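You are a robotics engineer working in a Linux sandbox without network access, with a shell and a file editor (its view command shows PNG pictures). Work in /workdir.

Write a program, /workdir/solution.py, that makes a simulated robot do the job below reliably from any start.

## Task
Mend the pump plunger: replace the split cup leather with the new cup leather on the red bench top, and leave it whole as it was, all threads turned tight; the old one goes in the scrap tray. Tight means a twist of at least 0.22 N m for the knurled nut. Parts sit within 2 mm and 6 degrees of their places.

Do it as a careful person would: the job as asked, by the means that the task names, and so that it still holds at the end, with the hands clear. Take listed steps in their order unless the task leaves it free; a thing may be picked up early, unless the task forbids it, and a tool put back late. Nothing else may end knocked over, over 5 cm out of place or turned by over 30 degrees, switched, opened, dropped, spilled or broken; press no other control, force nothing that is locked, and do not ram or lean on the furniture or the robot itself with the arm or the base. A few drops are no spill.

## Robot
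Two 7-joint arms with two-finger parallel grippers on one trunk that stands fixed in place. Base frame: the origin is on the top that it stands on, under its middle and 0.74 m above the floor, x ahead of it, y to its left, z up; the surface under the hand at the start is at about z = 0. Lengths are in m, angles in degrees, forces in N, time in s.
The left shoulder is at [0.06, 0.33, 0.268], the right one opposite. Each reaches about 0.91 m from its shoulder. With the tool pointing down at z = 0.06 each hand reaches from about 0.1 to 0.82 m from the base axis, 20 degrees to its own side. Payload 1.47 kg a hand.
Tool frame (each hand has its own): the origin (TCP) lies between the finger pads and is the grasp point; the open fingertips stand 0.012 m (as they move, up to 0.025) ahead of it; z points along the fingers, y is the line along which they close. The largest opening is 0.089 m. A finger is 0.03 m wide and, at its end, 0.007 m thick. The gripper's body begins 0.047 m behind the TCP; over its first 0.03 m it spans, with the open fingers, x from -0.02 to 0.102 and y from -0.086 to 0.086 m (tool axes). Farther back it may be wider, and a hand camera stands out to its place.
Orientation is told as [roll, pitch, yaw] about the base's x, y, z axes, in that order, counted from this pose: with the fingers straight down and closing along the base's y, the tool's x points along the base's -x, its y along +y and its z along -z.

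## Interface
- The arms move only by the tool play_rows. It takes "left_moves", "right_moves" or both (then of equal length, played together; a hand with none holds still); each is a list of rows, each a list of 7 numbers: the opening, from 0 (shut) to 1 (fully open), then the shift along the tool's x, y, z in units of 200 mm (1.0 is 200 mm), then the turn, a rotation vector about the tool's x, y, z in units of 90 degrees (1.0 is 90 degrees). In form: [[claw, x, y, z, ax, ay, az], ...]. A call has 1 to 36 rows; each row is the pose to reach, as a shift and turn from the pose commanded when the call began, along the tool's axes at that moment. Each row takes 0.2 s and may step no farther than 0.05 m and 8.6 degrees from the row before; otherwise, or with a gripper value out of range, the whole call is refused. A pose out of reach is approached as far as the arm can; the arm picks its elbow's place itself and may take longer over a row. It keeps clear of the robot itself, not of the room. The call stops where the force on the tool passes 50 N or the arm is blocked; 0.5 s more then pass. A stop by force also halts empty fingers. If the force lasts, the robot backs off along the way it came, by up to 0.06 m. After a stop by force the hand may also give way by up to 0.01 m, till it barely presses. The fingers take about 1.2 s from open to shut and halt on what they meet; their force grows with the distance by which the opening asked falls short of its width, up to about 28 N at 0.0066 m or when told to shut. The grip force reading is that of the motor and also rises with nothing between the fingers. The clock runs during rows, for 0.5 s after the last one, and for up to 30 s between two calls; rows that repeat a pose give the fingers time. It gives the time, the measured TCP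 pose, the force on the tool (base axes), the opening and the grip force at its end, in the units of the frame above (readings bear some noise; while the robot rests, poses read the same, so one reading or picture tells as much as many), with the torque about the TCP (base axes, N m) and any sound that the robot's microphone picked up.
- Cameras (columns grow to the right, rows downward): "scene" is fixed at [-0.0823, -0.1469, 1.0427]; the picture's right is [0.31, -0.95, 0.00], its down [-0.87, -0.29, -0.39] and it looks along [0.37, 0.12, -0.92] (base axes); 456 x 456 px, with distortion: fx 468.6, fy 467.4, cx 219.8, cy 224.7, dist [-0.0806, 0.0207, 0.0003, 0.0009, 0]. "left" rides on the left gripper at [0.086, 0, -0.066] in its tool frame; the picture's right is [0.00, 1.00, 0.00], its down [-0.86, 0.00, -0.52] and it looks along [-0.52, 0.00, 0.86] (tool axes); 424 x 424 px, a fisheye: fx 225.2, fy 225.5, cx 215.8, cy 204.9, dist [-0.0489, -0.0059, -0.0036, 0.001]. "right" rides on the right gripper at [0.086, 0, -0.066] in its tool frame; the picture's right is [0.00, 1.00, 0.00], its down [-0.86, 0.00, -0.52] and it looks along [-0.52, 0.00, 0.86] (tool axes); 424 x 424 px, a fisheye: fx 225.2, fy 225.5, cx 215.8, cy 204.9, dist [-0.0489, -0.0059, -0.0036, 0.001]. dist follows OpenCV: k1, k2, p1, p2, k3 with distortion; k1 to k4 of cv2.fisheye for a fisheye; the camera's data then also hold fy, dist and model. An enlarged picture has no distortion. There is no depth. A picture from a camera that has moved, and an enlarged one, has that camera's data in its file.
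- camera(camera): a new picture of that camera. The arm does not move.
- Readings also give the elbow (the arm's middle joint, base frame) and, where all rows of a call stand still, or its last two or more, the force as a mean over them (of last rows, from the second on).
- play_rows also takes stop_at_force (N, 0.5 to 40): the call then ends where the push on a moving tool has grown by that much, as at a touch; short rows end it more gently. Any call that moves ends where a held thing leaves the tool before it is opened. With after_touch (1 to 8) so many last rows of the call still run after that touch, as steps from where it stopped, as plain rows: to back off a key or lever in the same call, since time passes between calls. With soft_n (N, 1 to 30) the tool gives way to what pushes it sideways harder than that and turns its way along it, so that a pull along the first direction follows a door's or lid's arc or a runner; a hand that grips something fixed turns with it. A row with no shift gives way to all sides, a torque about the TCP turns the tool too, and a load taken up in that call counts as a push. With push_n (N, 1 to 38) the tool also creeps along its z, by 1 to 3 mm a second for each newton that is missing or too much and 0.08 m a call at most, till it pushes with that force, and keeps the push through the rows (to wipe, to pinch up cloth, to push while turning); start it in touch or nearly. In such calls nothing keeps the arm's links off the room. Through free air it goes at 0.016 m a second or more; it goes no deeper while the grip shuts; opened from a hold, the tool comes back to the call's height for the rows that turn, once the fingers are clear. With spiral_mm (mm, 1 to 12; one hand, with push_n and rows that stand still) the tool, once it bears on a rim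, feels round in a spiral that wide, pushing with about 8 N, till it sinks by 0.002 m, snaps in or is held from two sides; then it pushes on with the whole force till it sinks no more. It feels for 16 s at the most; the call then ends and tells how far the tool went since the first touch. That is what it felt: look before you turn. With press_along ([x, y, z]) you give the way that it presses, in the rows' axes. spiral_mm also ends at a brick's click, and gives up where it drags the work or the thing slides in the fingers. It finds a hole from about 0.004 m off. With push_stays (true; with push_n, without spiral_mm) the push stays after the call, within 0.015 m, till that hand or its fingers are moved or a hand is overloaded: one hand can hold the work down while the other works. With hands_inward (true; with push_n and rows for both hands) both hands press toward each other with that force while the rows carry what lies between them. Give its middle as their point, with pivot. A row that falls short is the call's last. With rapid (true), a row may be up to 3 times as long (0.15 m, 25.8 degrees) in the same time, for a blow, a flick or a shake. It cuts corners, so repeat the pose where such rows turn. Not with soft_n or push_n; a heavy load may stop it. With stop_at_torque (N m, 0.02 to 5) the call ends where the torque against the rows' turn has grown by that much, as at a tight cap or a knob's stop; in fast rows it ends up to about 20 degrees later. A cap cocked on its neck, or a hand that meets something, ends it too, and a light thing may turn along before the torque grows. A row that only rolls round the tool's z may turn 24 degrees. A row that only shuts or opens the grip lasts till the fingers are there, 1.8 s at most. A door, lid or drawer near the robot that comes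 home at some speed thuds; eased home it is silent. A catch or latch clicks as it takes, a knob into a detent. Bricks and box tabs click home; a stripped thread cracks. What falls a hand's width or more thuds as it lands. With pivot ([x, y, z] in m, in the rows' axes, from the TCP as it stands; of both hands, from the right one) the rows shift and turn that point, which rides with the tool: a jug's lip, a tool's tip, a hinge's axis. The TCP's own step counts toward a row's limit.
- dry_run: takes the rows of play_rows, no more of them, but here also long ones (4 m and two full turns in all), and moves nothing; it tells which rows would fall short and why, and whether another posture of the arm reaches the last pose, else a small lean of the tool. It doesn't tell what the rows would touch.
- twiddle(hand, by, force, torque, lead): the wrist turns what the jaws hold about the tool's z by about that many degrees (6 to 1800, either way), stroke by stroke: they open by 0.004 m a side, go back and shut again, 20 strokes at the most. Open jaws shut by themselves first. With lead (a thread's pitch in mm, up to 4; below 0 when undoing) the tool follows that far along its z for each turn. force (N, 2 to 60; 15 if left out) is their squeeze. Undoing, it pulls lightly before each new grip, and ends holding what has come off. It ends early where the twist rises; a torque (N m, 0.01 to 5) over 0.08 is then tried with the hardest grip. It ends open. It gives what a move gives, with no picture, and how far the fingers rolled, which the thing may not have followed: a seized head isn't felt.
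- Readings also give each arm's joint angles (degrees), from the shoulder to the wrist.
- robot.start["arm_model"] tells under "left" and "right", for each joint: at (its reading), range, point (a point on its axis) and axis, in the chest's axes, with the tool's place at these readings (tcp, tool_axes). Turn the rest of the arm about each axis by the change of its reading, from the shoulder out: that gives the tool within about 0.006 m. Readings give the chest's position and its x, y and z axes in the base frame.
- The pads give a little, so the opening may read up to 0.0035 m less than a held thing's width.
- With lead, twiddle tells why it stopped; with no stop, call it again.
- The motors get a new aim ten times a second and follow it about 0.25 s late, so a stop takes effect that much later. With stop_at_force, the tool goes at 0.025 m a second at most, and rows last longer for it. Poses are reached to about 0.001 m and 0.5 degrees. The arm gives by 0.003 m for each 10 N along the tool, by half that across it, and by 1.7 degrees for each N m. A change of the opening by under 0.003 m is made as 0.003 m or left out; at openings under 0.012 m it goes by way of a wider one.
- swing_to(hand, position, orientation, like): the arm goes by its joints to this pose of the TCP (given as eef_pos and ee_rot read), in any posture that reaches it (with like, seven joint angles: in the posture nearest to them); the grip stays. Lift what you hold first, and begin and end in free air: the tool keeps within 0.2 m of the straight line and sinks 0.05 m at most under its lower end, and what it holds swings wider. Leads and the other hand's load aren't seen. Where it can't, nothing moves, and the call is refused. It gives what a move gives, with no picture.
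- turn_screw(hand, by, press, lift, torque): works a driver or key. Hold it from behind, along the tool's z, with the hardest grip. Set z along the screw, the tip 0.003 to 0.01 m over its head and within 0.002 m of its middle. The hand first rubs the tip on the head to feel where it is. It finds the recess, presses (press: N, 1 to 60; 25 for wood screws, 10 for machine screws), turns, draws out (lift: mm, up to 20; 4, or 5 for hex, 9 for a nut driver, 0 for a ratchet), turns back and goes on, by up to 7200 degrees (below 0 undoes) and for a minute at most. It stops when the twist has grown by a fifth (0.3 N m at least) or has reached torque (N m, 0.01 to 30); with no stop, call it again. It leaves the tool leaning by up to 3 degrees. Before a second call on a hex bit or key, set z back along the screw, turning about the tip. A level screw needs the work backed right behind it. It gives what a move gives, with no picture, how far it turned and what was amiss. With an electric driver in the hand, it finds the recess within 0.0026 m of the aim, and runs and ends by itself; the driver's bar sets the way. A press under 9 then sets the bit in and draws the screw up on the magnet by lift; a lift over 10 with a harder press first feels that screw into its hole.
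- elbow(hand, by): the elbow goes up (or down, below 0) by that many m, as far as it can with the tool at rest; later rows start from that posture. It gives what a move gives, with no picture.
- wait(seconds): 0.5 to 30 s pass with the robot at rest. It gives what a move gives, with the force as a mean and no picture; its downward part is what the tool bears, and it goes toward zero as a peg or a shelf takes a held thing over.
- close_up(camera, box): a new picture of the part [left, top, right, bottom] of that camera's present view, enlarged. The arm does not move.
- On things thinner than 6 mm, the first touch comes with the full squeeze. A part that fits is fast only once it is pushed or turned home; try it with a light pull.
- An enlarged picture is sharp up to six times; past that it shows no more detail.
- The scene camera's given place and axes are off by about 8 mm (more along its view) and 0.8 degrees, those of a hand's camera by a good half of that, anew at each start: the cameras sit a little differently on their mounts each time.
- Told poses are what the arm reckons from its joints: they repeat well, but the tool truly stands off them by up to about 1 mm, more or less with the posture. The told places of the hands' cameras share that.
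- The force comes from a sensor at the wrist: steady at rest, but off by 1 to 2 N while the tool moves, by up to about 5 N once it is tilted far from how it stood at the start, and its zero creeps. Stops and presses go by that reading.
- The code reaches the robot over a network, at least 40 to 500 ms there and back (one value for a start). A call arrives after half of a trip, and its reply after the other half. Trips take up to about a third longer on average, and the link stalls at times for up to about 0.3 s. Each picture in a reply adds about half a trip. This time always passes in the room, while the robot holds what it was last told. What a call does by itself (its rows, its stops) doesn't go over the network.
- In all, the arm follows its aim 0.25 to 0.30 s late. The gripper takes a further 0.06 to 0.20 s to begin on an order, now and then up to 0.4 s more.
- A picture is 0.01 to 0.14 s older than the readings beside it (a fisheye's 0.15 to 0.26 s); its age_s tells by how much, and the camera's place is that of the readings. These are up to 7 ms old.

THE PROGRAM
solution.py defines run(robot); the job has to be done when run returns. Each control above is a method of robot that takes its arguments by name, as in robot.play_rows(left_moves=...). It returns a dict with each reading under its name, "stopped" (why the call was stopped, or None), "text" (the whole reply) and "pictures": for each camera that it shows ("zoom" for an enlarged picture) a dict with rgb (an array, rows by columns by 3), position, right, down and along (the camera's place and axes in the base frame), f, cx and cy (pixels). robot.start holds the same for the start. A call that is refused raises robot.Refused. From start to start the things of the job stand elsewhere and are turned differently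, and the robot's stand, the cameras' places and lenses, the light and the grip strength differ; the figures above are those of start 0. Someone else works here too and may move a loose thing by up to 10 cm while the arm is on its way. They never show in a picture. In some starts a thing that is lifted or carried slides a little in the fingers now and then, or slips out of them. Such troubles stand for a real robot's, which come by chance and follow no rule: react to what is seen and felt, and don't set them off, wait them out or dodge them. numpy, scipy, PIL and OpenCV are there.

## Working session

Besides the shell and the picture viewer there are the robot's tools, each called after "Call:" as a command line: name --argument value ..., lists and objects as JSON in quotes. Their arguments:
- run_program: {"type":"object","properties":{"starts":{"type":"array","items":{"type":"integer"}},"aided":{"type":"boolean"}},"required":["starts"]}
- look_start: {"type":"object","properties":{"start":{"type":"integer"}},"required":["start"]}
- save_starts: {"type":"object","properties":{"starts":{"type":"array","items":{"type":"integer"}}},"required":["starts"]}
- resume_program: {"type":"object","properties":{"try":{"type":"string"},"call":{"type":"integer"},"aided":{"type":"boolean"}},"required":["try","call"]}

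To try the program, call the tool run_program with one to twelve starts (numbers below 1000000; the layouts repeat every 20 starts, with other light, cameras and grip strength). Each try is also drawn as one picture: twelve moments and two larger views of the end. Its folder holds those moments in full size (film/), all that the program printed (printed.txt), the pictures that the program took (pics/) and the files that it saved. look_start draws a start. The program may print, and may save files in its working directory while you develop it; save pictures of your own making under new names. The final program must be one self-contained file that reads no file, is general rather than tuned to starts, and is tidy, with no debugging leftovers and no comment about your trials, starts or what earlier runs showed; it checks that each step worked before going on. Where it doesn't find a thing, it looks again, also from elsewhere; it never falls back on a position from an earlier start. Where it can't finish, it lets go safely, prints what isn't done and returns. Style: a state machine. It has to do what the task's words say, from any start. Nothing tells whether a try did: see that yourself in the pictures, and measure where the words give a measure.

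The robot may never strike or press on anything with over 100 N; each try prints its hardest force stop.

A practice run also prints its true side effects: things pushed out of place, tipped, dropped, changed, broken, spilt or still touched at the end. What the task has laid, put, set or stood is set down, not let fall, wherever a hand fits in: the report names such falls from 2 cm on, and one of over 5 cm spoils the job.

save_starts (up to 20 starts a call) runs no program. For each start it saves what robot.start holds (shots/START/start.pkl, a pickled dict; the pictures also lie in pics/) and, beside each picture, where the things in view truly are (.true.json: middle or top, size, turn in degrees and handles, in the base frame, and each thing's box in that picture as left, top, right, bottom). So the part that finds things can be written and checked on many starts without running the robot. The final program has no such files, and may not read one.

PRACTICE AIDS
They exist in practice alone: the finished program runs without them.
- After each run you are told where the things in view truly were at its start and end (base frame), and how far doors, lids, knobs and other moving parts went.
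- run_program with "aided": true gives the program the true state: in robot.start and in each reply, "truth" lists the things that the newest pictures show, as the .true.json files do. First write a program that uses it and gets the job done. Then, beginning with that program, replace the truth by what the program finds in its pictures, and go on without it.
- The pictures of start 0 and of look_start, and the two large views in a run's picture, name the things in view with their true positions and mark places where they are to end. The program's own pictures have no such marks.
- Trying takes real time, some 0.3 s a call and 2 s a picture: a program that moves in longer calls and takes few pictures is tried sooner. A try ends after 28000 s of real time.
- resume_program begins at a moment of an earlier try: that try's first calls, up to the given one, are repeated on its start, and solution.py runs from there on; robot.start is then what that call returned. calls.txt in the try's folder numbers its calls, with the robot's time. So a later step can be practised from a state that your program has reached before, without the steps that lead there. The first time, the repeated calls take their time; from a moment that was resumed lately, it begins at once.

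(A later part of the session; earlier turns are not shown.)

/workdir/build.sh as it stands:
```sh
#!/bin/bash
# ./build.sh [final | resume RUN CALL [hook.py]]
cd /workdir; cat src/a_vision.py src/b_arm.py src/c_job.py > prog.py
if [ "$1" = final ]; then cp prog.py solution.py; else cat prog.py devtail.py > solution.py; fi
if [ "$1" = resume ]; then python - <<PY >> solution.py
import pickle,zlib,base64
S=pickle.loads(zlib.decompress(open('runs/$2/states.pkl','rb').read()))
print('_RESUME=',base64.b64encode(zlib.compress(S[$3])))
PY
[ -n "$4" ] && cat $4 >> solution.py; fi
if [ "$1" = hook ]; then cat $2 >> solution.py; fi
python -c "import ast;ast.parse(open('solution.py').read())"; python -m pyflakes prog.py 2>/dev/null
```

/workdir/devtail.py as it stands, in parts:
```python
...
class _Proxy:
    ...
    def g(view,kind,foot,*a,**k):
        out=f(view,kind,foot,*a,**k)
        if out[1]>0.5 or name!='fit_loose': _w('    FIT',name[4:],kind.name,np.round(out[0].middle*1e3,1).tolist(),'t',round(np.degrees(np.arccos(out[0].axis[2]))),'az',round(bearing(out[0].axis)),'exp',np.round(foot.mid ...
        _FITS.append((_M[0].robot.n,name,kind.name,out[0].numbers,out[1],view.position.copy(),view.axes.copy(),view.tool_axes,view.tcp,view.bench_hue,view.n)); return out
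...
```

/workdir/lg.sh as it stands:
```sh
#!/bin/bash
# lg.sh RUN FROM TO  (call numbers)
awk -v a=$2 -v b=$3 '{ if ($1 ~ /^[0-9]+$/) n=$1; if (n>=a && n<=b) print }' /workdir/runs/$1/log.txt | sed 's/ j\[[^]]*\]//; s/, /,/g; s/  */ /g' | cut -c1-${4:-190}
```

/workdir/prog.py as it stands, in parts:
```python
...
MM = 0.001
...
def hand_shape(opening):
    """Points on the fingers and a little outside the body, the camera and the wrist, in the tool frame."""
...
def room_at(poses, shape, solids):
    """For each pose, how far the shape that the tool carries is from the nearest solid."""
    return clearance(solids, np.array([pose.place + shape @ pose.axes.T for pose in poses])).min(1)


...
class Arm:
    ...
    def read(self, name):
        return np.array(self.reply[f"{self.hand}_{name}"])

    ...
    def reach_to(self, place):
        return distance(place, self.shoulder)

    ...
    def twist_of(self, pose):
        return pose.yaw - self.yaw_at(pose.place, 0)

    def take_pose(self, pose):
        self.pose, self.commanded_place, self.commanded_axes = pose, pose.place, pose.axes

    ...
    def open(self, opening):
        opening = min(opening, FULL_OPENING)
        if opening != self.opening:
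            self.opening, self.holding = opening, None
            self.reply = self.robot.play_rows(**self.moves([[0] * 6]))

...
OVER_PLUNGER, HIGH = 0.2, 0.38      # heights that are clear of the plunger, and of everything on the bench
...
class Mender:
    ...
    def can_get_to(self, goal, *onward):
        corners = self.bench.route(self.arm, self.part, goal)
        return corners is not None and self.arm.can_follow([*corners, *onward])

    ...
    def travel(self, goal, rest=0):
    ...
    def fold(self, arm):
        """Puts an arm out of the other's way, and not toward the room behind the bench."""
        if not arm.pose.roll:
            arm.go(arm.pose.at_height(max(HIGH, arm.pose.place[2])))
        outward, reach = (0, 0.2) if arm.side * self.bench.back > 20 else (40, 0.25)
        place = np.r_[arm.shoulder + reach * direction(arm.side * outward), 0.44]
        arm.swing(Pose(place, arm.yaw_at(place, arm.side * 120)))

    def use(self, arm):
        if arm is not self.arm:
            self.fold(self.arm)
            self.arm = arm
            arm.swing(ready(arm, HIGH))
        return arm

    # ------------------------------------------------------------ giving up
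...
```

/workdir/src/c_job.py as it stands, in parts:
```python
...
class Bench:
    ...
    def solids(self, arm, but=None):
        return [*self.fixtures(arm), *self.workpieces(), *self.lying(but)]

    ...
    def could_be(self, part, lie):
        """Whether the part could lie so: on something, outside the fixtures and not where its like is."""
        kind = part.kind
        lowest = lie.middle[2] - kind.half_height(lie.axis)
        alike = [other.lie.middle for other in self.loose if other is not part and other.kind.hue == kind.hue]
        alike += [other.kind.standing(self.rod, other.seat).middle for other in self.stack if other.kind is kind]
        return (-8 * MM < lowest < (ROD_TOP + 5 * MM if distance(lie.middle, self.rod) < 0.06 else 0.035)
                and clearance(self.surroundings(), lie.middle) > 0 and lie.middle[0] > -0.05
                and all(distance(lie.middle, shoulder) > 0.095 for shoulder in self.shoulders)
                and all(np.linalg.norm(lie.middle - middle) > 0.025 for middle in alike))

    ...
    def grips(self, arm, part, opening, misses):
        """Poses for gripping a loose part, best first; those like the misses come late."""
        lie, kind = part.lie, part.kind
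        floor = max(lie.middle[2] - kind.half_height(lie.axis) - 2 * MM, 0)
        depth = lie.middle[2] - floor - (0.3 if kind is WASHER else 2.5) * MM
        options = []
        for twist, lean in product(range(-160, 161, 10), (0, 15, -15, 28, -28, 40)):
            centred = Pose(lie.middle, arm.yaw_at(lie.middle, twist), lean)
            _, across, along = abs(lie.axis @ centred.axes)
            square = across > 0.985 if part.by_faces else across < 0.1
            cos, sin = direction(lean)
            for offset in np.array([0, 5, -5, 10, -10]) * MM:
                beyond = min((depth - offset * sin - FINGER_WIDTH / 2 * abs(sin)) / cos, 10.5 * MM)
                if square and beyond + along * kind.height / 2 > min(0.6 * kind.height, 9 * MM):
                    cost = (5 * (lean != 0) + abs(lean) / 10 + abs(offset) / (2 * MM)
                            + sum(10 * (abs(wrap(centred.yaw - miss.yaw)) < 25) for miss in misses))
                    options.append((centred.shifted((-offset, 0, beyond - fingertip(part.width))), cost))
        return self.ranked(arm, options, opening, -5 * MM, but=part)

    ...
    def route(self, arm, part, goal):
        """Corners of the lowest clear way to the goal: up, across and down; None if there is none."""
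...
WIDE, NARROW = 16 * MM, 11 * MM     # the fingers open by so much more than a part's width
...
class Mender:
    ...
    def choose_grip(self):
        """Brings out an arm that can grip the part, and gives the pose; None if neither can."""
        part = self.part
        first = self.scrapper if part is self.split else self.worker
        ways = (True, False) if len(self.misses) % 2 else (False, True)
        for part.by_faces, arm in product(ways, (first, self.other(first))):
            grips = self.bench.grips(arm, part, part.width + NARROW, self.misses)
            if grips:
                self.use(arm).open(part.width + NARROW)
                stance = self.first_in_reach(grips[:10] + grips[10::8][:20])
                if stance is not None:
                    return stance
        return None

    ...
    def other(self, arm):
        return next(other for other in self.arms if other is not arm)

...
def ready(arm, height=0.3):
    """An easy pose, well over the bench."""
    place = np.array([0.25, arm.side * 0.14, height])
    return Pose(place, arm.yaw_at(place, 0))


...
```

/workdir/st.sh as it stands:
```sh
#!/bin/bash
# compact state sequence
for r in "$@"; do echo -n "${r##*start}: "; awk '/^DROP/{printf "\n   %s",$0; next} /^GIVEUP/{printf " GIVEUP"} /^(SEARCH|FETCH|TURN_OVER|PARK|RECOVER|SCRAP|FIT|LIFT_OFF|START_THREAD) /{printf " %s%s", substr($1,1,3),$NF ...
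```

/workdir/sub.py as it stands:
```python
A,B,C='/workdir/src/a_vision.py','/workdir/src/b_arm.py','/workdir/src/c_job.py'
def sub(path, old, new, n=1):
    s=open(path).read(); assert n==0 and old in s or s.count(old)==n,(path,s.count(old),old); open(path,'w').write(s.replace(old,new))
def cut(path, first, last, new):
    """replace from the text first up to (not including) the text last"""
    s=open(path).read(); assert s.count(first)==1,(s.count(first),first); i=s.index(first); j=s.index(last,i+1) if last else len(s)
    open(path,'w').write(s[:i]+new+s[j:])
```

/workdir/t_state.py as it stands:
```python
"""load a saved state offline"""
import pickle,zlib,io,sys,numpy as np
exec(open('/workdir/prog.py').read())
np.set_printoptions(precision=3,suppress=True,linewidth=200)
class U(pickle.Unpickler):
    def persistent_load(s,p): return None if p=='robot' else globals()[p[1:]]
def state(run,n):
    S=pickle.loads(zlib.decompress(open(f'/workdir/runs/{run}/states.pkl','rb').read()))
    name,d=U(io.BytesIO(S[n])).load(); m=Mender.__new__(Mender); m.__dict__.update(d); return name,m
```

```bash
cd /workdir; ./st.sh runs/028_start1082 runs/028_start1093 runs/028_start1085 runs/028_start1090 runs/028_start1094 runs/028_start1097 | cut -c1-900; grep -n "REFUSED" runs/028_*/log.txt | cut -c1-260
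```

```text
1082:  PAR94 LIF99 PAR104 LIF109 PAR114 LIF120 PAR125
   DROP leather d 19 [-53,58,8] T[0.35,0.291,0.008],180) @ 133 SEA133 LIF138 PAR143
   DROP spacer d 49 [38,45,34] T[0.441,0.278,0.034],22) @ 151 SEA151 FET168 PAR175 LIF180 SCR185 FET194 FIT200
   DROP leather d 47 [45,-112,8] T[0.448,0.121,0.008],0) @ 209 SEA209 FET214 PAR222 FET228 FIT235 FET244 FIT252 FET261 TUR269 PAR279 FET284 FIT294
   DROP leather d 42 [120,92,18] T[0.523,0.325,0.018],154) @ 303 SEA303 FET318 PAR325 FET335 TUR342 PAR351 FET356 FIT366 FET374 FIT382 FET391 FIT398
   DROP washer d 32 [66,-83,2] T[0.469,0.15,0.002],180) @ 407 SEA407 FET412
1093:  PAR108 LIF113 PAR118
   DROP washer d 24 [-153,133,2] T[0.067,0.183,0.002],180) @ 126 SEA126 LIF131 PAR136 LIF141 PAR146
   DROP leather d 15 [-17,-69,22] T[0.203,-0.019,0.022],180) @ 154 SEA154 FET170 TUR177 PAR187 LIF192 PAR200 SEA202 LIF209 SCR214
   DROP split leather d 64 [2,133,18] T[0.222,0.183,0.018],23) @ 222 SEA222 FET239 SCR246 FET257 FIT263
   DROP leather d 31 [93,-197,8] T[0.313,-0.147,0.008],180) @ 273 SEA273 FET278 TUR285 PAR294 FET299 SEA308 FET315 FIT322 FET331 FIT338 FET347 FIT354 FET371 FIT378 FET386
1085:  PAR113
   DROP nut d 30 [11,63,22] T[0.273,0.155,0.022],180) @ 122 SEA122 FET137 TUR144 REC148 PAR148 LIF153 PAR158 LIF164 PAR169 LIF174 PAR179 LIF184 PAR189 LIF194 SCR199
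   DROP split leather d 57 None T None @ 207 SEA207 FET212 SCR219 FET230 FIT237 FET246 FIT254
   DROP spacer d 48 None T None @ 263 SEA263 FET278 FET282 SEA285 FET304 PAR312 FET318 PAR326 FET332 FET337 FIT343 FET352 FIT359 FET367 FIT374 FET382 FIT390 FET398 TUR406 PAR415 FET420 FIT430 STA434
1090:  PAR113 LIF118 PAR123 LIF128 PAR133
   DROP follower d 23 [-171,-103,8] T[0.049,-0.052,0.008],0) @ 141 SEA141 LIF146 PAR151 LIF157 PAR162 LIF168 SCR173 FET182 FIT188 FET198 FIT205 FET214 FIT222
   DROP leather d 10 [-17,-69,22] T[0.203,-0.018,0.022],0) @ 231 SEA231 FET250 PAR257 FET262 FIT270 FET278 PAR290 FET297 REC298 SEA298 FET303 FIT312 FET320 FIT327
   DROP washer d 9 None T None @ 336 SEA336 FET355 PAR362 FET367 FIT374 FET382 FIT389
   DROP nut d 40 [-224,26,8] T[-0.004,0.077,0.008],180) @ 398 SEA398 FET412
1094:  PAR109 LIF114 PAR119 LIF125 PAR131
   DROP follower d 56 [58,4,17] T[0.328,-0.096,0.017],24) @ 139 SEA139 FET155 PAR162 LIF167 PAR172 LIF177 PAR182 LIF187 SCR192 FET201 FIT207 FET216 FIT223 FET232 FIT239
   DROP leather d 70 [-113,-2,10] T[0.157,-0.102,0.01],5) @ 248 SEA248 FET253 FIT260 PAR261 FET266 FIT273 FET281 FIT288 FET296 FIT303
   DROP washer d 40 [-232,-8,2] T[0.038,-0.108,0.002],0) @ 312 SEA312 FET317 FIT325 FET334 FIT341
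   DROP nut d 61 [-157,-153,8] T[0.113,-0.253,0.008],180) @ 351 SEA351 FET381 SEA385 FET409 SEA413 FET426 FET431 SEA434 FET483 SEA487 FET511 SEA515 FET528 SEA532 FET550 FET554 SEA559 FET604 SEA608 GIVEUP FET610 SEA614 FET683
1097:  PAR113
   DROP nut d 56 [-40,-135,8] T[0.18,-0.186,0.008],0) @ 121 SEA121 LIF126 PAR131 LIF136 PAR141
   DROP follower d 27 [-92,186,8] T[0.128,0.135,0.008],180) @ 149 SEA149 LIF154 PAR159 LIF164 PAR169 LIF174 SCR179
   DROP split leather d 67 [57,-23,23] T[0.277,-0.074,0.023],2) @ 187 SEA187 FET202 SEA208 FET227 SEA233 FET256 SEA260 FET277 SCR284 FET303 FET307 FIT314
   DROP leather d 34 [-7,-232,21] T[0.213,-0.283,0.021],22) @ 324 SEA324 FET340 SEA345 FET363 SEA370 FET395 SEA400 FET418 SEA424 FET443 SEA448 FET466 SEA471 FET489 SEA495 FET515 SEA521 FET539 SEA546 FET565 SEA571 GIVEUP FET586
runs/028_start1085/log.txt:209:146 swing_to REFUSED it found no way there; nothing moved
```

```bash
cd /workdir; cat > tmp/e1.py <<'E'
from sub import *
sub(C,"for offset in np.array([0, 5, -5, 10, -10]) * MM:","for offset in np.array([0, 6, -6, 12, -12]) * MM:")
sub(C,"min(0.6 * kind.height, 9 * MM)","min(0.5 * kind.height, 9 * MM)")
sub(C,"shoulder) > 0.095 for","shoulder) > 0.085 for")
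sub(C,"""        for part.by_faces, arm in product(ways, (first, self.other(first))):
            grips""","""        for by_faces, arm in product(ways, (first, self.other(first))):
            part.by_faces = by_faces
            grips""")
E
PYTHONPATH=. python tmp/e1.py; ./build.sh
cat > tmp/g.py <<'E'
import time
exec(open('/workdir/t_state.py').read())
for run,n in (('028_start1082',412),('028_start1093',386),('028_start1094',610)):
    name,m=state(run,n); p=m.part; print(run,name,p.kind.name,p.lie.middle,p.lie.axis, m.bench.leaflet)
    for p.by_faces in (False,True):
        for arm in m.arms:
            t=time.time(); g=m.bench.grips(arm,p,p.width+NARROW,[]); arm.opening=p.width+NARROW; arm.take_pose(ready(arm))
            ok=[s for s in g[:10]+g[10::8][:20] if m.bench.route(arm,p,s.hover)]
            if g: print('   ',p.by_faces,arm.hand,len(g),len(ok),[(round(arm.twist_of(s)),s.lean,round(1e3*room_at([s],hand_shape(p.width+NARROW),m.bench.solids(arm,p))[0])) for s in ok[:4]],round(time.time()-t,1))
E
python tmp/g.py; ./lg.sh 028_start1085 140 150; ./lg.sh 028_start1090 278 303; ./lg.sh 028_start1097 324 370
```

```text
028_start1082 FETCH fibre washer [0.468 0.15  0.002] [0. 0. 1.] (array([0.505, 0.144]), np.int64(-43))
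    False left 3 0 [] 0.1
    False right 3 0 [] 0.0
028_start1093 FETCH fibre washer [0.067 0.183 0.002] [0. 0. 1.] (array([0.445, 0.207]), np.int64(10))
    False left 32 11 [(31, -15, 24), (41, -15, 24), (52, -15, 13), (21, -15, 8)] 0.1
    False right 10 4 [(-160, -28, 1), (-160, -15, 0), (-150, -15, -1), (-140, -28, -1)] 0.1
028_start1094 FETCH knurled nut [ 0.113 -0.253  0.008] [0. 0. 1.] (array([ 0.461, -0.006]), np.int64(16))
    False right 12 11 [(-9, -28, 9), (9, -28, 9), (0, -28, 6), (0, -28, 8)] 0.1
 140 [205.4] l p[0.28,0.1782,0.0939] r[-0.1,-15.0,-109.4] F[-0.2,-0.4,-0.4] Mz0.01 g0.0507 T[0.273,0.155,0.022] y-38 t180 E r-0.7 t-0.1 z0.2
 141 close_up
 FIT loose knurled nut [273.1,154.3,21.4] t 180 az -131 exp [272.5,154.7,21.3] m 0.73 c 1.0
 142 [210.6] l p[0.2759,0.1642,0.0407] r[-0.1,-15.0,-109.4] F[0.1,0.2,-0.8] Mz0.0 g0.0507 T[0.273,0.155,0.022] y-38 t180 [6] E r-0.6 t-0.2 z-0.0
 143 [212.1] l p[0.2763,0.164,0.0409] r[0.0,-14.9,-109.4] F[-0.2,-0.2,0.1] Mz0.01 g0.0364 T[0.273,0.154,0.022] y-42 t180 
 144 [215.1] l p[0.2814,0.1772,0.0935] r[0.0,-14.9,-109.4] F[0.1,0.0,-1.4] Mz-0.01 g0.0364 T[0.278,0.168,0.075] y-42 t180 [15] E r0.3 t-0.1 z-0.4
TURN_OVER knurled nut @ 144
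 145 [220.6] l p[0.2496,0.1395,0.2994] r[0.3,-0.1,135.3] F[0.1,0.0,-1.1] Mz0.0 g0.0364 T[0.246,0.143,0.279] y-157 t165 E r0.1 t-0.6 z-0.6
146 swing_to REFUSED it found no way there; nothing moved
 147 [222.2] r p[0.2595,-0.3303,0.4398] r[-0.1,0.0,60.0] F[0.1,-0.1,-0.3] Mz0.0 g0.056 T[0.246,0.143,0.279] y-157 t165 
 148 [223.4] swing l p[0.2503,0.1402,0.3002] r[0.1,0.3,134.9] F[-0.3,-0.1,-1.2] Mz0.0 g0.0364 T[0.247,0.143,0.279] y-157 t165 
RECOVER knurled nut @ 148
PARK knurled nut @ 148
 149 dry every row is in reach
 150 [227.7] l p[0.2637,-0.0522,0.0893] r[0.1,0.0,118.2] F[-0.1,0.1,-1.2] Mz0.0 g0.0364 T[0.261,-0.048,0.069] y-174 t165 E r0.3 t-0.2 z0.1
 278 close_up
 FIT level cup leather [220.6,50.3,94.0] t 0 az -72 exp [220.3,50.7,94.0] m 0.75 c 0.95
DECIDE cup leather @ 278
FETCH iron follower @ 278
 279 [608.5] l p[0.2206,0.0506,0.1697] r[0.1,0.2,120.0] F[0.1,0.2,-0.7] Mz0.01 g0.0608 T[0.049,-0.052,0.008] y-83 t0 
 280 [611.0] l p[0.2208,0.0512,0.3799] r[0.1,0.3,120.0] F[0.1,-0.1,-0.9] Mz0.01 g0.0608 T[0.049,-0.052,0.008] y-83 t0 E r-0.2 t0.7 z-0.1
 281 [614.7] swing l p[0.2512,0.4904,0.4406] r[-0.1,-0.1,-20.0] F[0.1,0.2,-0.7] Mz0.01 g0.0608 T[0.049,-0.052,0.008] y-83 t0 
 282 [618.2] swing r p[0.25,-0.14,0.3798] r[0.3,0.0,-135.0] F[-0.2,0.2,0.1] Mz0.0 g0.0888 T[0.049,-0.052,0.008] y-83 t0 
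 283 [620.0] r p[0.25,-0.1399,0.3797] r[0.2,0.0,-135.1] F[-0.1,0.3,0.2] Mz0.0 g0.0608 T[0.049,-0.052,0.008] y-83 t0 
 284 dry every row is in reach
 285 [627.1] r p[0.0596,-0.0629,0.0807] r[0.1,-15.0,132.3] F[-0.5,0.4,0.6] Mz-0.01 g0.0608 T[0.049,-0.052,0.008] y-83 t0 E r-0.1 t-0.4 z-0.6
 286 [628.6] elbow r p[0.0594,-0.063,0.0808] r[0.1,-15.0,132.3] F[-0.4,0.5,0.4] Mz0.0 g0.0608 T[0.049,-0.052,0.008] y-83 t0 ['right hand out of reach,approached as far as the arm can: row 1'
 287 close_up
 FIT level iron follower [48.6,-51.5,7.6] t 0 az -79 exp [49.4,-51.9,7.5] m 0.95 c 0.96
 FIT level iron follower [47.1,-49.8,7.4] t 180 az -44 exp [49.4,-51.9,7.5] m 0.4 c 1.0
 288 [633.0] r p[0.0489,-0.0515,0.028] r[0.2,-15.0,132.2] F[-0.2,0.3,0.6] Mz-0.01 g0.0608 T[0.049,-0.052,0.008] y-83 t0 [6] E r0.3 t-0.0 z-0.2
 289 [635.6] r p[0.0489,-0.0514,0.0283] r[0.1,-15.0,132.2] F[-0.1,0.8,0.8] Mz-0.01 g0.0497 T[0.049,-0.052,0.008] y-83 t0 
 290 [639.0] r p[0.0586,-0.0629,0.0818] r[0.1,-15.0,132.2] F[-0.2,0.3,-0.7] Mz0.0 g0.0497 T[0.058,-0.063,0.061] y-83 t0 [15] E r-0.6 t-0.2 z0.5
PARK iron follower @ 290
 291 dry right hand would fall short: row 16,17,18,19,20,21,22,23,24 (row 16: the arm would meet the robot's bo
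 292 dry right hand would fall short: row 16,17,18,19,20,21,22 (row 16: the arm would meet the robot's body; shor
 293 dry every row is in reach
 294 [648.7] r p[0.297,0.1845,0.0811] r[0.2,-15.0,-75.8] F[-0.1,0.4,-0.9] Mz0.0 g0.0497 T[0.297,0.185,0.061] y69 t0 E r-0.1 t-0.5 z-0.2
 295 [654.0] r p[0.3005,0.1717,0.0279] r[0.1,-14.9,-75.9] F[0.1,0.7,0.2] Mz-0.02 g0.0497 T[0.3,0.172,0.008] y69 t0 [4] STOP 21 E r0.8 t-0.0 z0.0
 296 [655.7] r p[0.3005,0.1706,0.0283] r[0.1,-14.9,-75.9] F[-0.1,0.4,0.1] Mz-0.01 g0.066 T[0.3,0.172,0.008] y69 t0 
 297 [657.1] r p[0.296,0.184,0.0809] r[0.1,-14.9,-75.8] F[-0.1,0.4,-0.2] Mz0.0 g0.066 T[0.3,0.172,0.008] y69 t0 E r-1.0 t0.2 z-0.4
DECIDE iron follower @ 297
FETCH iron follower @ 297
 298 [660.4] r p[0.2971,0.1839,0.3706] r[0.2,-14.8,-75.9] F[0.2,-0.1,0.1] Mz-0.01 g0.066 T[0.3,0.172,0.008] y69 t0 ['right hand out of reach,approached as far as the arm can: row 10 (row 10:
RECOVER iron follower @ 298
SEARCH iron follower @ 298
 299 [662.0] r p[0.2966,0.1839,0.37] r[0.2,-14.9,-75.9] F[-0.1,0.5,0.0] Mz0.0 g0.0888 T[0.3,0.172,0.008] y69 t0 
 300 dry every row is in reach
 301 [669.0] r p[0.3643,0.124,0.1994] r[0.1,-0.2,144.4] F[0.2,0.2,0.3] Mz-0.01 g0.0888 T[0.3,0.172,0.008] y69 t0 E r-0.6 t0.8 z-0.6
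 302 camera
 303 close_up
 FIT level iron follower [300.5,172.4,7.6] t 0 az -61 exp [304.0,172.0,7.5] m 0.98 c 1.0
 FIT level iron follower [302.9,170.4,7.5] t 180 az -169 exp [304.0,172.0,7.5] m 0.56 c 0.99
DECIDE iron follower @ 303
FETCH iron follower @ 303
 324 [622.8] r p[0.1995,-0.1118,0.1718] r[0.1,-0.2,-119.7] F[0.1,-0.5,0.2] Mz-0.02 g0.0888 T[0.213,-0.283,0.021] y16 t22 E r-0.4 t0.2 z0.7
DROP cup leather d 34 rel [-7,-232,21] T ([0.213,-0.283,0.021],22) @ 324
SEARCH cup leather @ 324
 325 [625.2] r p[0.2001,-0.1117,0.2] r[0.1,-0.1,-119.8] F[0.0,-0.3,0.3] Mz-0.02 g0.0888 T[0.213,-0.283,0.021] y16 t22 [20] E r-0.0 t-0.3 z0.0
 326 dry every row is in reach
 327 [627.6] r p[0.2431,-0.0445,0.2] r[0.0,0.1,-122.6] F[0.0,-0.1,0.1] Mz-0.02 g0.0888 T[0.32,0.03,0.008] y-95 t0 E r0.2 t-0.5 z0.0
 328 camera
 329 close_up
 FIT level cup leather [209.9,-300.8,8.0] t 0 az -142 exp [210.0,-290.0,8.0] m 0.31 c 1.0
 FIT level cup leather [211.0,-288.3,8.0] t 180 az 54 exp [210.0,-290.0,8.0] m 0.39 c 0.59
 330 close_up
 FIT level cup leather [244.1,9.9,8.0] t 0 az 19 exp [250.0,8.0,8.0] m 0.16 c 0.34
 FIT level cup leather [247.9,3.9,8.0] t 180 az 21 exp [250.0,8.0,8.0] m 0.25 c 0.35
 331 close_up
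 FIT level cup leather [224.0,-254.9,8.1] t 0 az 72 exp [222.0,-254.0,8.0] m 0.61 c 0.14
 FIT level cup leather [225.0,-253.8,8.0] t 180 az 136 exp [222.0,-254.0,8.0] m 0.44 c 0.1
 332 close_up
 FIT loose cup leather [211.9,-286.7,18.8] t 20 az -110 exp [210.7,-294.2,13.0] m 0.96 c 0.94
 FIT loose cup leather [213.2,-279.8,41.4] t 124 az 74 exp [210.0,-291.8,32.3] m 0.61 c 0.32
 FIT loose cup leather [212.8,-283.2,19.8] t 159 az 70 exp [209.7,-293.3,12.2] m 0.64 c 0.98
 FIT loose cup leather [200.6,-328.4,1.3] t 59 az -109 exp [207.2,-300.4,22.1] m 0.5 c 0.49
 333 close_up
 FIT loose cup leather [320.1,29.7,13.4] t 6 az 170 exp [317.6,29.0,26.2] m 0.65 c 0.45
 334 close_up
 FIT loose cup leather [211.9,-286.5,18.8] t 20 az -110 exp [215.6,-271.9,30.6] m 0.96 c 0.92
 FIT loose cup leather [225.2,-249.8,25.9] t 94 az 76 exp [222.4,-260.8,15.4] m 0.56 c 0.36
 335 close_up
 FIT loose cup leather [197.7,-78.1,-0.1] t 152 az -128 exp [197.0,-81.2,-5.7] m 0.64 c 0.48
 FIT loose cup leather [216.0,-76.9,-16.9] t 127 az -7 exp [216.0,-74.2,-14.2] m 0.66 c 0.27
 FIT loose cup leather [198.8,-75.3,4.3] t 32 az 36 exp [195.8,-79.3,-6.1] m 0.53 c 0.46
 336 close_up
 FIT loose cup leather [210.8,-60.5,52.6] t 129 az 152 exp [214.9,-57.2,59.5] m 0.51 c 0.47
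 337 dry every row is in reach
 338 [647.0] r p[0.2256,-0.2363,0.2] r[0.1,-0.1,-83.8] F[0.0,-0.2,0.3] Mz-0.02 g0.0888 T[0.213,-0.283,0.021] y16 t22 E r0.3 t0.3 z0.0
 339 close_up
 FIT loose cup leather [212.1,-283.1,22.1] t 22 az -109 exp [211.9,-286.5,18.8] m 0.96 c 1.0
 340 close_up
 FIT loose cup leather [212.1,-285.5,14.6] t 160 az 69 exp [212.8,-283.2,19.8] m 0.51 c 1.0
FETCH cup leather @ 340
 341 [651.3] r p[0.2257,-0.2363,0.2] r[0.1,-0.2,-83.9] F[-0.1,-0.1,0.4] Mz-0.02 g0.0648 T[0.213,-0.283,0.021] y16 t22 
 342 dry every row is in reach
 343 [655.1] r p[0.2186,-0.2677,0.0866] r[0.0,-15.0,-112.9] F[0.1,-0.3,0.5] Mz-0.05 g0.0648 T[0.213,-0.283,0.021] y16 t22 E r-0.3 t-0.4 z0.3
 344 close_up
 FIT loose cup leather [212.6,-283.2,21.4] t 21 az -110 exp [212.1,-283.1,22.1] m 0.94 c 0.96
 345 [660.8] r p[0.2164,-0.2771,0.0468] r[-0.1,-15.0,-112.8] F[0.0,-0.3,0.8] Mz-0.04 g0.0648 T[0.212,-0.284,0.021] y16 t22 [6] STOP 3 ( E r-1.2 t-2.9 z0.0
SEARCH cup leather @ 345
 346 [664.0] r p[0.2203,-0.2639,0.1002] r[0.0,-14.9,-112.8] F[-0.1,-0.3,0.5] Mz-0.04 g0.0648 T[0.212,-0.284,0.021] y16 t22 [20] E r-2.8 t-2.1 z0.3
 347 [669.0] r p[0.2209,-0.2643,0.2006] r[0.0,-14.9,-112.8] F[-0.1,0.0,0.1] Mz-0.05 g0.0648 T[0.212,-0.284,0.021] y16 t22 [20] E r-2.4 t-2.7 z0.6
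 348 [670.8] r p[0.2208,-0.2643,0.2003] r[0.0,-15.0,-112.8] F[-0.1,-0.2,0.1] Mz-0.05 g0.0888 T[0.212,-0.284,0.021] y16 t22 
 349 dry every row is in reach
 350 [676.4] r p[0.2449,-0.3703,0.1996] r[-0.1,0.0,96.9] F[0.0,-0.2,0.5] Mz-0.02 g0.0888 T[0.212,-0.284,0.021] y16 t22 E r-0.8 t-3.1 z-0.4
 351 camera
 352 close_up
 FIT level cup leather [208.3,-271.3,8.0] t 0 az 95 exp [210.0,-278.0,8.0] m 0.39 c 1.0
 FIT level cup leather [206.9,-271.5,8.0] t 180 az 77 exp [210.0,-278.0,8.0] m 0.37 c 1.0
 353 close_up
 FIT level cup leather [252.8,-106.9,8.0] t 0 az 100 exp [248.0,-118.0,8.0] m 0.19 c 0.59
 FIT level cup leather [237.0,-120.0,8.0] t 180 az -169 exp [248.0,-118.0,8.0] m 0.31 c 0.61
 354 close_up
 FIT level cup leather [323.0,-9.8,8.0] t 0 az -101 exp [318.0,-6.0,8.0] m 0.23 c 0.46
 FIT level cup leather [319.7,-0.6,8.0] t 180 az -91 exp [318.0,-6.0,8.0] m 0.46 c 0.56
 355 close_up
 FIT loose cup leather [208.2,-276.4,13.5] t 35 az -82 exp [208.2,-274.3,10.9] m 0.77 c 1.0
 FIT loose cup leather [209.7,-288.2,32.6] t 54 az -62 exp [207.9,-283.2,26.6] m 0.72 c 0.78
 FIT loose cup leather [211.5,-284.5,21.8] t 22 az -110 exp [211.6,-286.6,23.4] m 0.91 c 1.0
 FIT loose cup leather [209.5,-284.1,25.9] t 147 az 96 exp [209.6,-284.2,25.5] m 0.7 c 0.99
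 FIT loose cup leather [207.0,-270.7,6.1] t 42 az -94 exp [208.2,-274.8,10.6] m 0.77 c 1.0
 356 close_up
 357 close_up
 FIT loose cup leather [320.2,30.1,8.1] t 0 az 87 exp [316.3,2.2,22.2] m 0.97 c 1.0
 FIT loose cup leather [318.9,21.6,26.8] t 121 az -97 exp [317.1,8.2,33.6] m 0.65 c 0.53
 FIT loose cup leather [316.6,-7.2,20.2] t 165 az 93 exp [316.5,-1.0,16.4] m 0.59 c 0.6
 FIT loose cup leather [320.3,33.1,2.2] t 174 az -88 exp [315.6,1.4,20.4] m 0.63 c 0.85
 FIT loose cup leather [319.9,21.3,12.0] t 89 az 84 exp [316.0,3.1,23.8] m 0.51 c 0.84
 FIT loose cup leather [313.9,-14.4,31.1] t 51 az 81 exp [316.2,-7.2,27.3] m 0.55 c 0.95
 358 close_up
 FIT loose cup leather [209.1,-279.2,17.9] t 39 az -81 exp [208.4,-276.9,13.1] m 0.92 c 1.0
 FIT loose cup leather [207.5,-275.6,11.6] t 144 az 105 exp [208.4,-276.9,13.1] m 0.83 c 0.99
 FIT loose cup leather [208.7,-279.9,17.7] t 34 az -71 exp [206.4,-277.2,13.3] m 0.9 c 0.99
 FIT loose cup leather [209.9,-289.2,33.7] t 55 az -63 exp [208.0,-286.0,28.9] m 0.83 c 0.82
 FIT loose cup leather [211.5,-284.4,21.5] t 21 az -111 exp [210.5,-277.4,12.4] m 0.9 c 0.99
 FIT loose cup leather [208.9,-282.0,22.7] t 148 az 97 exp [210.0,-286.5,28.1] m 0.86 c 1.0
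 359 dry every row is in reach
 360 [693.5] r p[0.244,-0.2633,0.2] r[0.0,-0.1,-152.9] F[-0.3,-0.2,0.2] Mz-0.02 g0.0888 T[0.212,-0.284,0.021] y16 t22 E r-1.4 t-2.0 z0.0
 361 close_up
 362 close_up
 FIT loose cup leather [211.4,-284.1,22.3] t 22 az -110 exp [211.5,-284.5,21.8] m 0.96 c 1.0
 363 close_up
 FIT loose cup leather [206.2,-283.0,9.3] t 148 az 82 exp [208.9,-282.0,22.7] m 0.5 c 0.84
FETCH cup leather @ 363
 364 [698.7] r p[0.2439,-0.2633,0.1999] r[0.0,-0.1,-152.9] F[-0.1,-0.1,0.3] Mz-0.02 g0.0648 T[0.212,-0.284,0.021] y16 t22 
 365 dry every row is in reach
 366 [707.6] r p[0.218,-0.2695,0.0867] r[0.1,15.2,67.0] F[0.0,-0.2,0.5] Mz-0.04 g0.0648 T[0.212,-0.284,0.021] y16 t22 
 367 [709.0] r p[0.218,-0.2695,0.0868] r[0.1,15.0,67.1] F[0.0,-0.2,0.5] Mz-0.04 g0.0648 T[0.212,-0.284,0.021] y16 t22 E r-0.6 t-1.0 z0.3
 368 [710.7] elbow r p[0.2176,-0.2695,0.0863] r[0.1,15.0,67.1] F[-0.1,-0.1,0.5] Mz-0.04 g0.0648 T[0.212,-0.284,0.021] y16 t22 ['right hand out of reach,approached as far as the arm can: row 
 369 close_up
 FIT loose cup leather [210.9,-284.7,23.8] t 25 az -107 exp [211.4,-284.1,22.3] m 0.97 c 1.0
 FIT loose cup leather [210.9,-285.2,23.0] t 167 az 62 exp [211.4,-284.1,22.3] m 0.5 c 1.0
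 370 [717.0] r p[0.2131,-0.2795,0.0479] r[0.2,15.0,67.1] F[0.0,-0.2,1.7] Mz-0.05 g0.0653 T[0.211,-0.285,0.021] y16 t22 [6] STOP 3 ( E r1.7 t2.0 z0.0
SEARCH cup leather @ 370
```

```bash
cd /workdir; ./lg.sh 028_start1082 1 45 170 | grep -v "FIT\|close_up"; grep -c "out of reach" runs/025_*/log.txt runs/028_*/log.txt; grep -h "out of reach" runs/025_*/log.txt runs/028_*/log.txt | grep -v elbow | cut -c1-120
```

```text
 1 [1.0] l p[0.4177,0.4925,0.38] r[0.0,0.0,0.0] F[0.0,0.1,0.1] Mz0.0 g0.0889 E r-0.3 t-0.3 z0.0
 2 [2.4] r p[0.3842,0.0755,0.3794] r[0.0,-0.1,0.0] F[0.0,0.3,-0.2] Mz0.01 g0.0889 E r-0.4 t-0.2 z-0.6
 3 [4.5] swing r p[0.2495,-0.1708,0.3796] r[0.2,0.1,-0.1] F[-0.2,0.3,0.1] Mz-0.01 g0.0889 
 4 [11.2] swing l p[0.25,0.1701,0.3802] r[0.2,-0.1,0.1] F[0.3,0.0,0.2] Mz0.0 g0.0889 
 5 camera
 6 camera
 8 [15.9] l p[0.2501,0.1702,0.3802] r[0.2,-0.1,0.2] F[0.3,0.2,0.2] Mz0.0 g0.0889 E r-0.1 t0.2 z0.2
 9 [22.0] swing l p[0.2514,0.4906,0.4403] r[-0.1,-0.2,-19.8] F[0.2,0.0,0.1] Mz0.0 g0.0889 
CALIBRATE @ 9
 10 dry right hand would fall short: row 10,11 (row 10: the arm is stretched; short by 0.039 m and 11.0 degrees; anot
 11 dry right hand would fall short: row 14,15,16,17,18,19,20,21 (row 14: joint 7 at its end (1 is at the shoul
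 12 dry right hand would fall short: row 10,11 (row 10: the arm is stretched; short by 0.039 m and 11.0 degrees; anot
 13 dry right hand would fall short: row 10,11 (row 10: the arm is stretched; short by 0.037 m and 3.0 degrees; anoth
 14 dry right hand would fall short: row 10,11 (row 10: the arm is stretched; short by 0.04 m and 12.0 degrees; anoth
 15 dry right hand would fall short: row 10,11 (row 10: the arm is stretched; short by 0.041 m and 12.0 degrees; anot
 16 dry every row is in reach
 17 [31.2] r p[0.373,0.1882,0.1895] r[-0.1,-0.1,-121.1] F[0.2,0.1,0.3] Mz0.01 g0.0889 E r-0.1 t0.1 z-0.5
 CAL [-3.83 -1.1 2.47 0.02 -0.05 0.01] [401.93 233.71] 0.24
 19 [35.8] r p[0.3734,0.1878,0.3792] r[-0.1,-0.1,-121.1] F[-0.2,0.2,0.3] Mz0.0 g0.0889 E r-0.2 t-0.4 z-0.8
 20 [40.0] swing r p[0.2606,-0.3297,0.4401] r[-0.1,0.0,59.9] F[-0.1,0.6,0.2] Mz0.0 g0.0889 
 21 [43.5] swing l p[0.2498,0.1402,0.3796] r[-0.3,0.0,135.0] F[0.1,0.3,0.0] Mz0.0 g0.0889 
 22 dry every row is in reach
 23 [47.9] l p[0.4021,0.2336,0.2148] r[0.1,-0.1,164.2] F[0.1,0.2,0.1] Mz0.0 g0.0889 E r0.2 t-0.1 z-0.2
 CAL [ 1.83 0.11 -6.75 0.04 -0.09 -0. ] [400.19 234.31] 0.23
 25 dry every row is in reach
 26 [54.0] l p[0.3999,0.2351,0.1702] r[-0.1,-0.1,74.4] F[0.2,0.1,0.3] Mz0.01 g0.0889 E r-0.5 t0.7 z0.2
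 CAL [ 5.1 0.11 -6.69 0.09 -0.09 0. ] [403.42 233.54] 0.21
 28 dry every row is in reach
 29 [59.1] l p[0.4031,0.2336,0.1698] r[0.1,-0.1,164.4] F[0.1,0.2,0.1] Mz0.01 g0.0889 E r-0.3 t-0.0 z-0.2
 CAL [ 5.64 0.5 -5.91 0.2 -0.42 -0.01] [403.18 233.48] 0.18
 31 dry every row is in reach
 32 [64.2] l p[0.4038,0.2329,0.17] r[0.0,0.1,-105.8] F[0.1,0.3,0.1] Mz0.0 g0.0889 E r0.8 t-0.4 z0.0
 CAL [ 5.71 0.75 -5.62 0.21 -0.51 0.05] [403.06 233.4 ] 0.26
 34 dry every row is in reach
 35 [69.8] l p[0.3919,0.1944,0.1899] r[-0.1,0.2,164.4] F[0.2,0.1,0.1] Mz0.0 g0.0889 E r-0.1 t-0.6 z-0.1
 CAL [ 5.79 1.23 -5.81 0.23 -0.49 0.34] [403.06 233.38] 0.3
 37 dry every row is in reach
 38 [73.2] l p[0.4138,0.272,0.1905] r[-0.1,0.2,164.5] F[0.2,0.0,0.3] Mz0.0 g0.0889 E r-0.1 t0.1 z0.5
 CAL [ 5.83 0.71 -6.02 0.23 -0.43 0.01] [403.04 233.4 ] 0.38
 40 dry every row is in reach
 41 [76.6] l p[0.355,0.247,0.1898] r[0.0,-0.3,164.0] F[0.2,0.2,0.1] Mz0.0 g0.0889 E r0.1 t0.1 z-0.2
 CAL [ 5.76 0.54 -6. 0.2 -0.42 -0.06] [403.04 233.39] 0.37
 43 [79.8] l p[0.4273,0.2266,0.17] r[-0.1,0.0,164.1] F[0.1,0.1,0.2] Mz0.01 g0.0889 E r0.2 t0.0 z0.0
 44 camera
DECIDE @ 44
UNSCREW knurled nut @ 44
 45 [82.2] l p[0.4272,0.2267,0.1698] r[-0.1,0.1,164.1] F[0.1,0.1,0.2] Mz0.01 g0.056 T[0.403,0.233,0.129] y-135 t0 
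runs/025_start1040/log.txt:11
runs/025_start1041/log.txt:4
runs/025_start1042/log.txt:2
runs/025_start1043/log.txt:5
runs/025_start1046/log.txt:7
runs/025_start1051/log.txt:6
runs/025_start1052/log.txt:4
runs/025_start1057/log.txt:11
runs/028_start1072/log.txt:9
runs/028_start1080/log.txt:8
runs/028_start1081/log.txt:9
runs/028_start1082/log.txt:8
runs/028_start1085/log.txt:21
runs/028_start1087/log.txt:5
runs/028_start1089/log.txt:12
runs/028_start1090/log.txt:14
runs/028_start1093/log.txt:5
runs/028_start1094/log.txt:15
runs/028_start1097/log.txt:26
runs/028_start1098/log.txt:16
  195 [331.8]  r p[0.1697, -0.1599, 0.0523] r[0.1, 0.0, 157.0] F[0.3, -0.2, -0.1] Mz0.01 g0.0563 j[43, -38, 24, 181, 24,
  298 [660.4]  r p[0.2971, 0.1839, 0.3706] r[0.2, -14.8, -75.9] F[0.2, -0.1, 0.1] Mz-0.01 g0.066 j[68, 44, 6, 28, -14, 1
```

```bash
cd /workdir; cat > tmp/e1.py <<'E'
from sub import *
sub(C,"""        if arm is not self.arm:
            self.fold(self.arm)
""","""        if arm is not self.arm:
            nearer = ready(self.arm, OVER_PLUNGER)
            if self.arm.reach_to(self.arm.pose.place) > 0.5 and self.can_get_to(nearer):
                self.travel(nearer)
            self.fold(self.arm)
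""")
E
PYTHONPATH=. python tmp/e1.py; ./build.sh; awk 'length>120' prog.py
```

```text
(no output)
```

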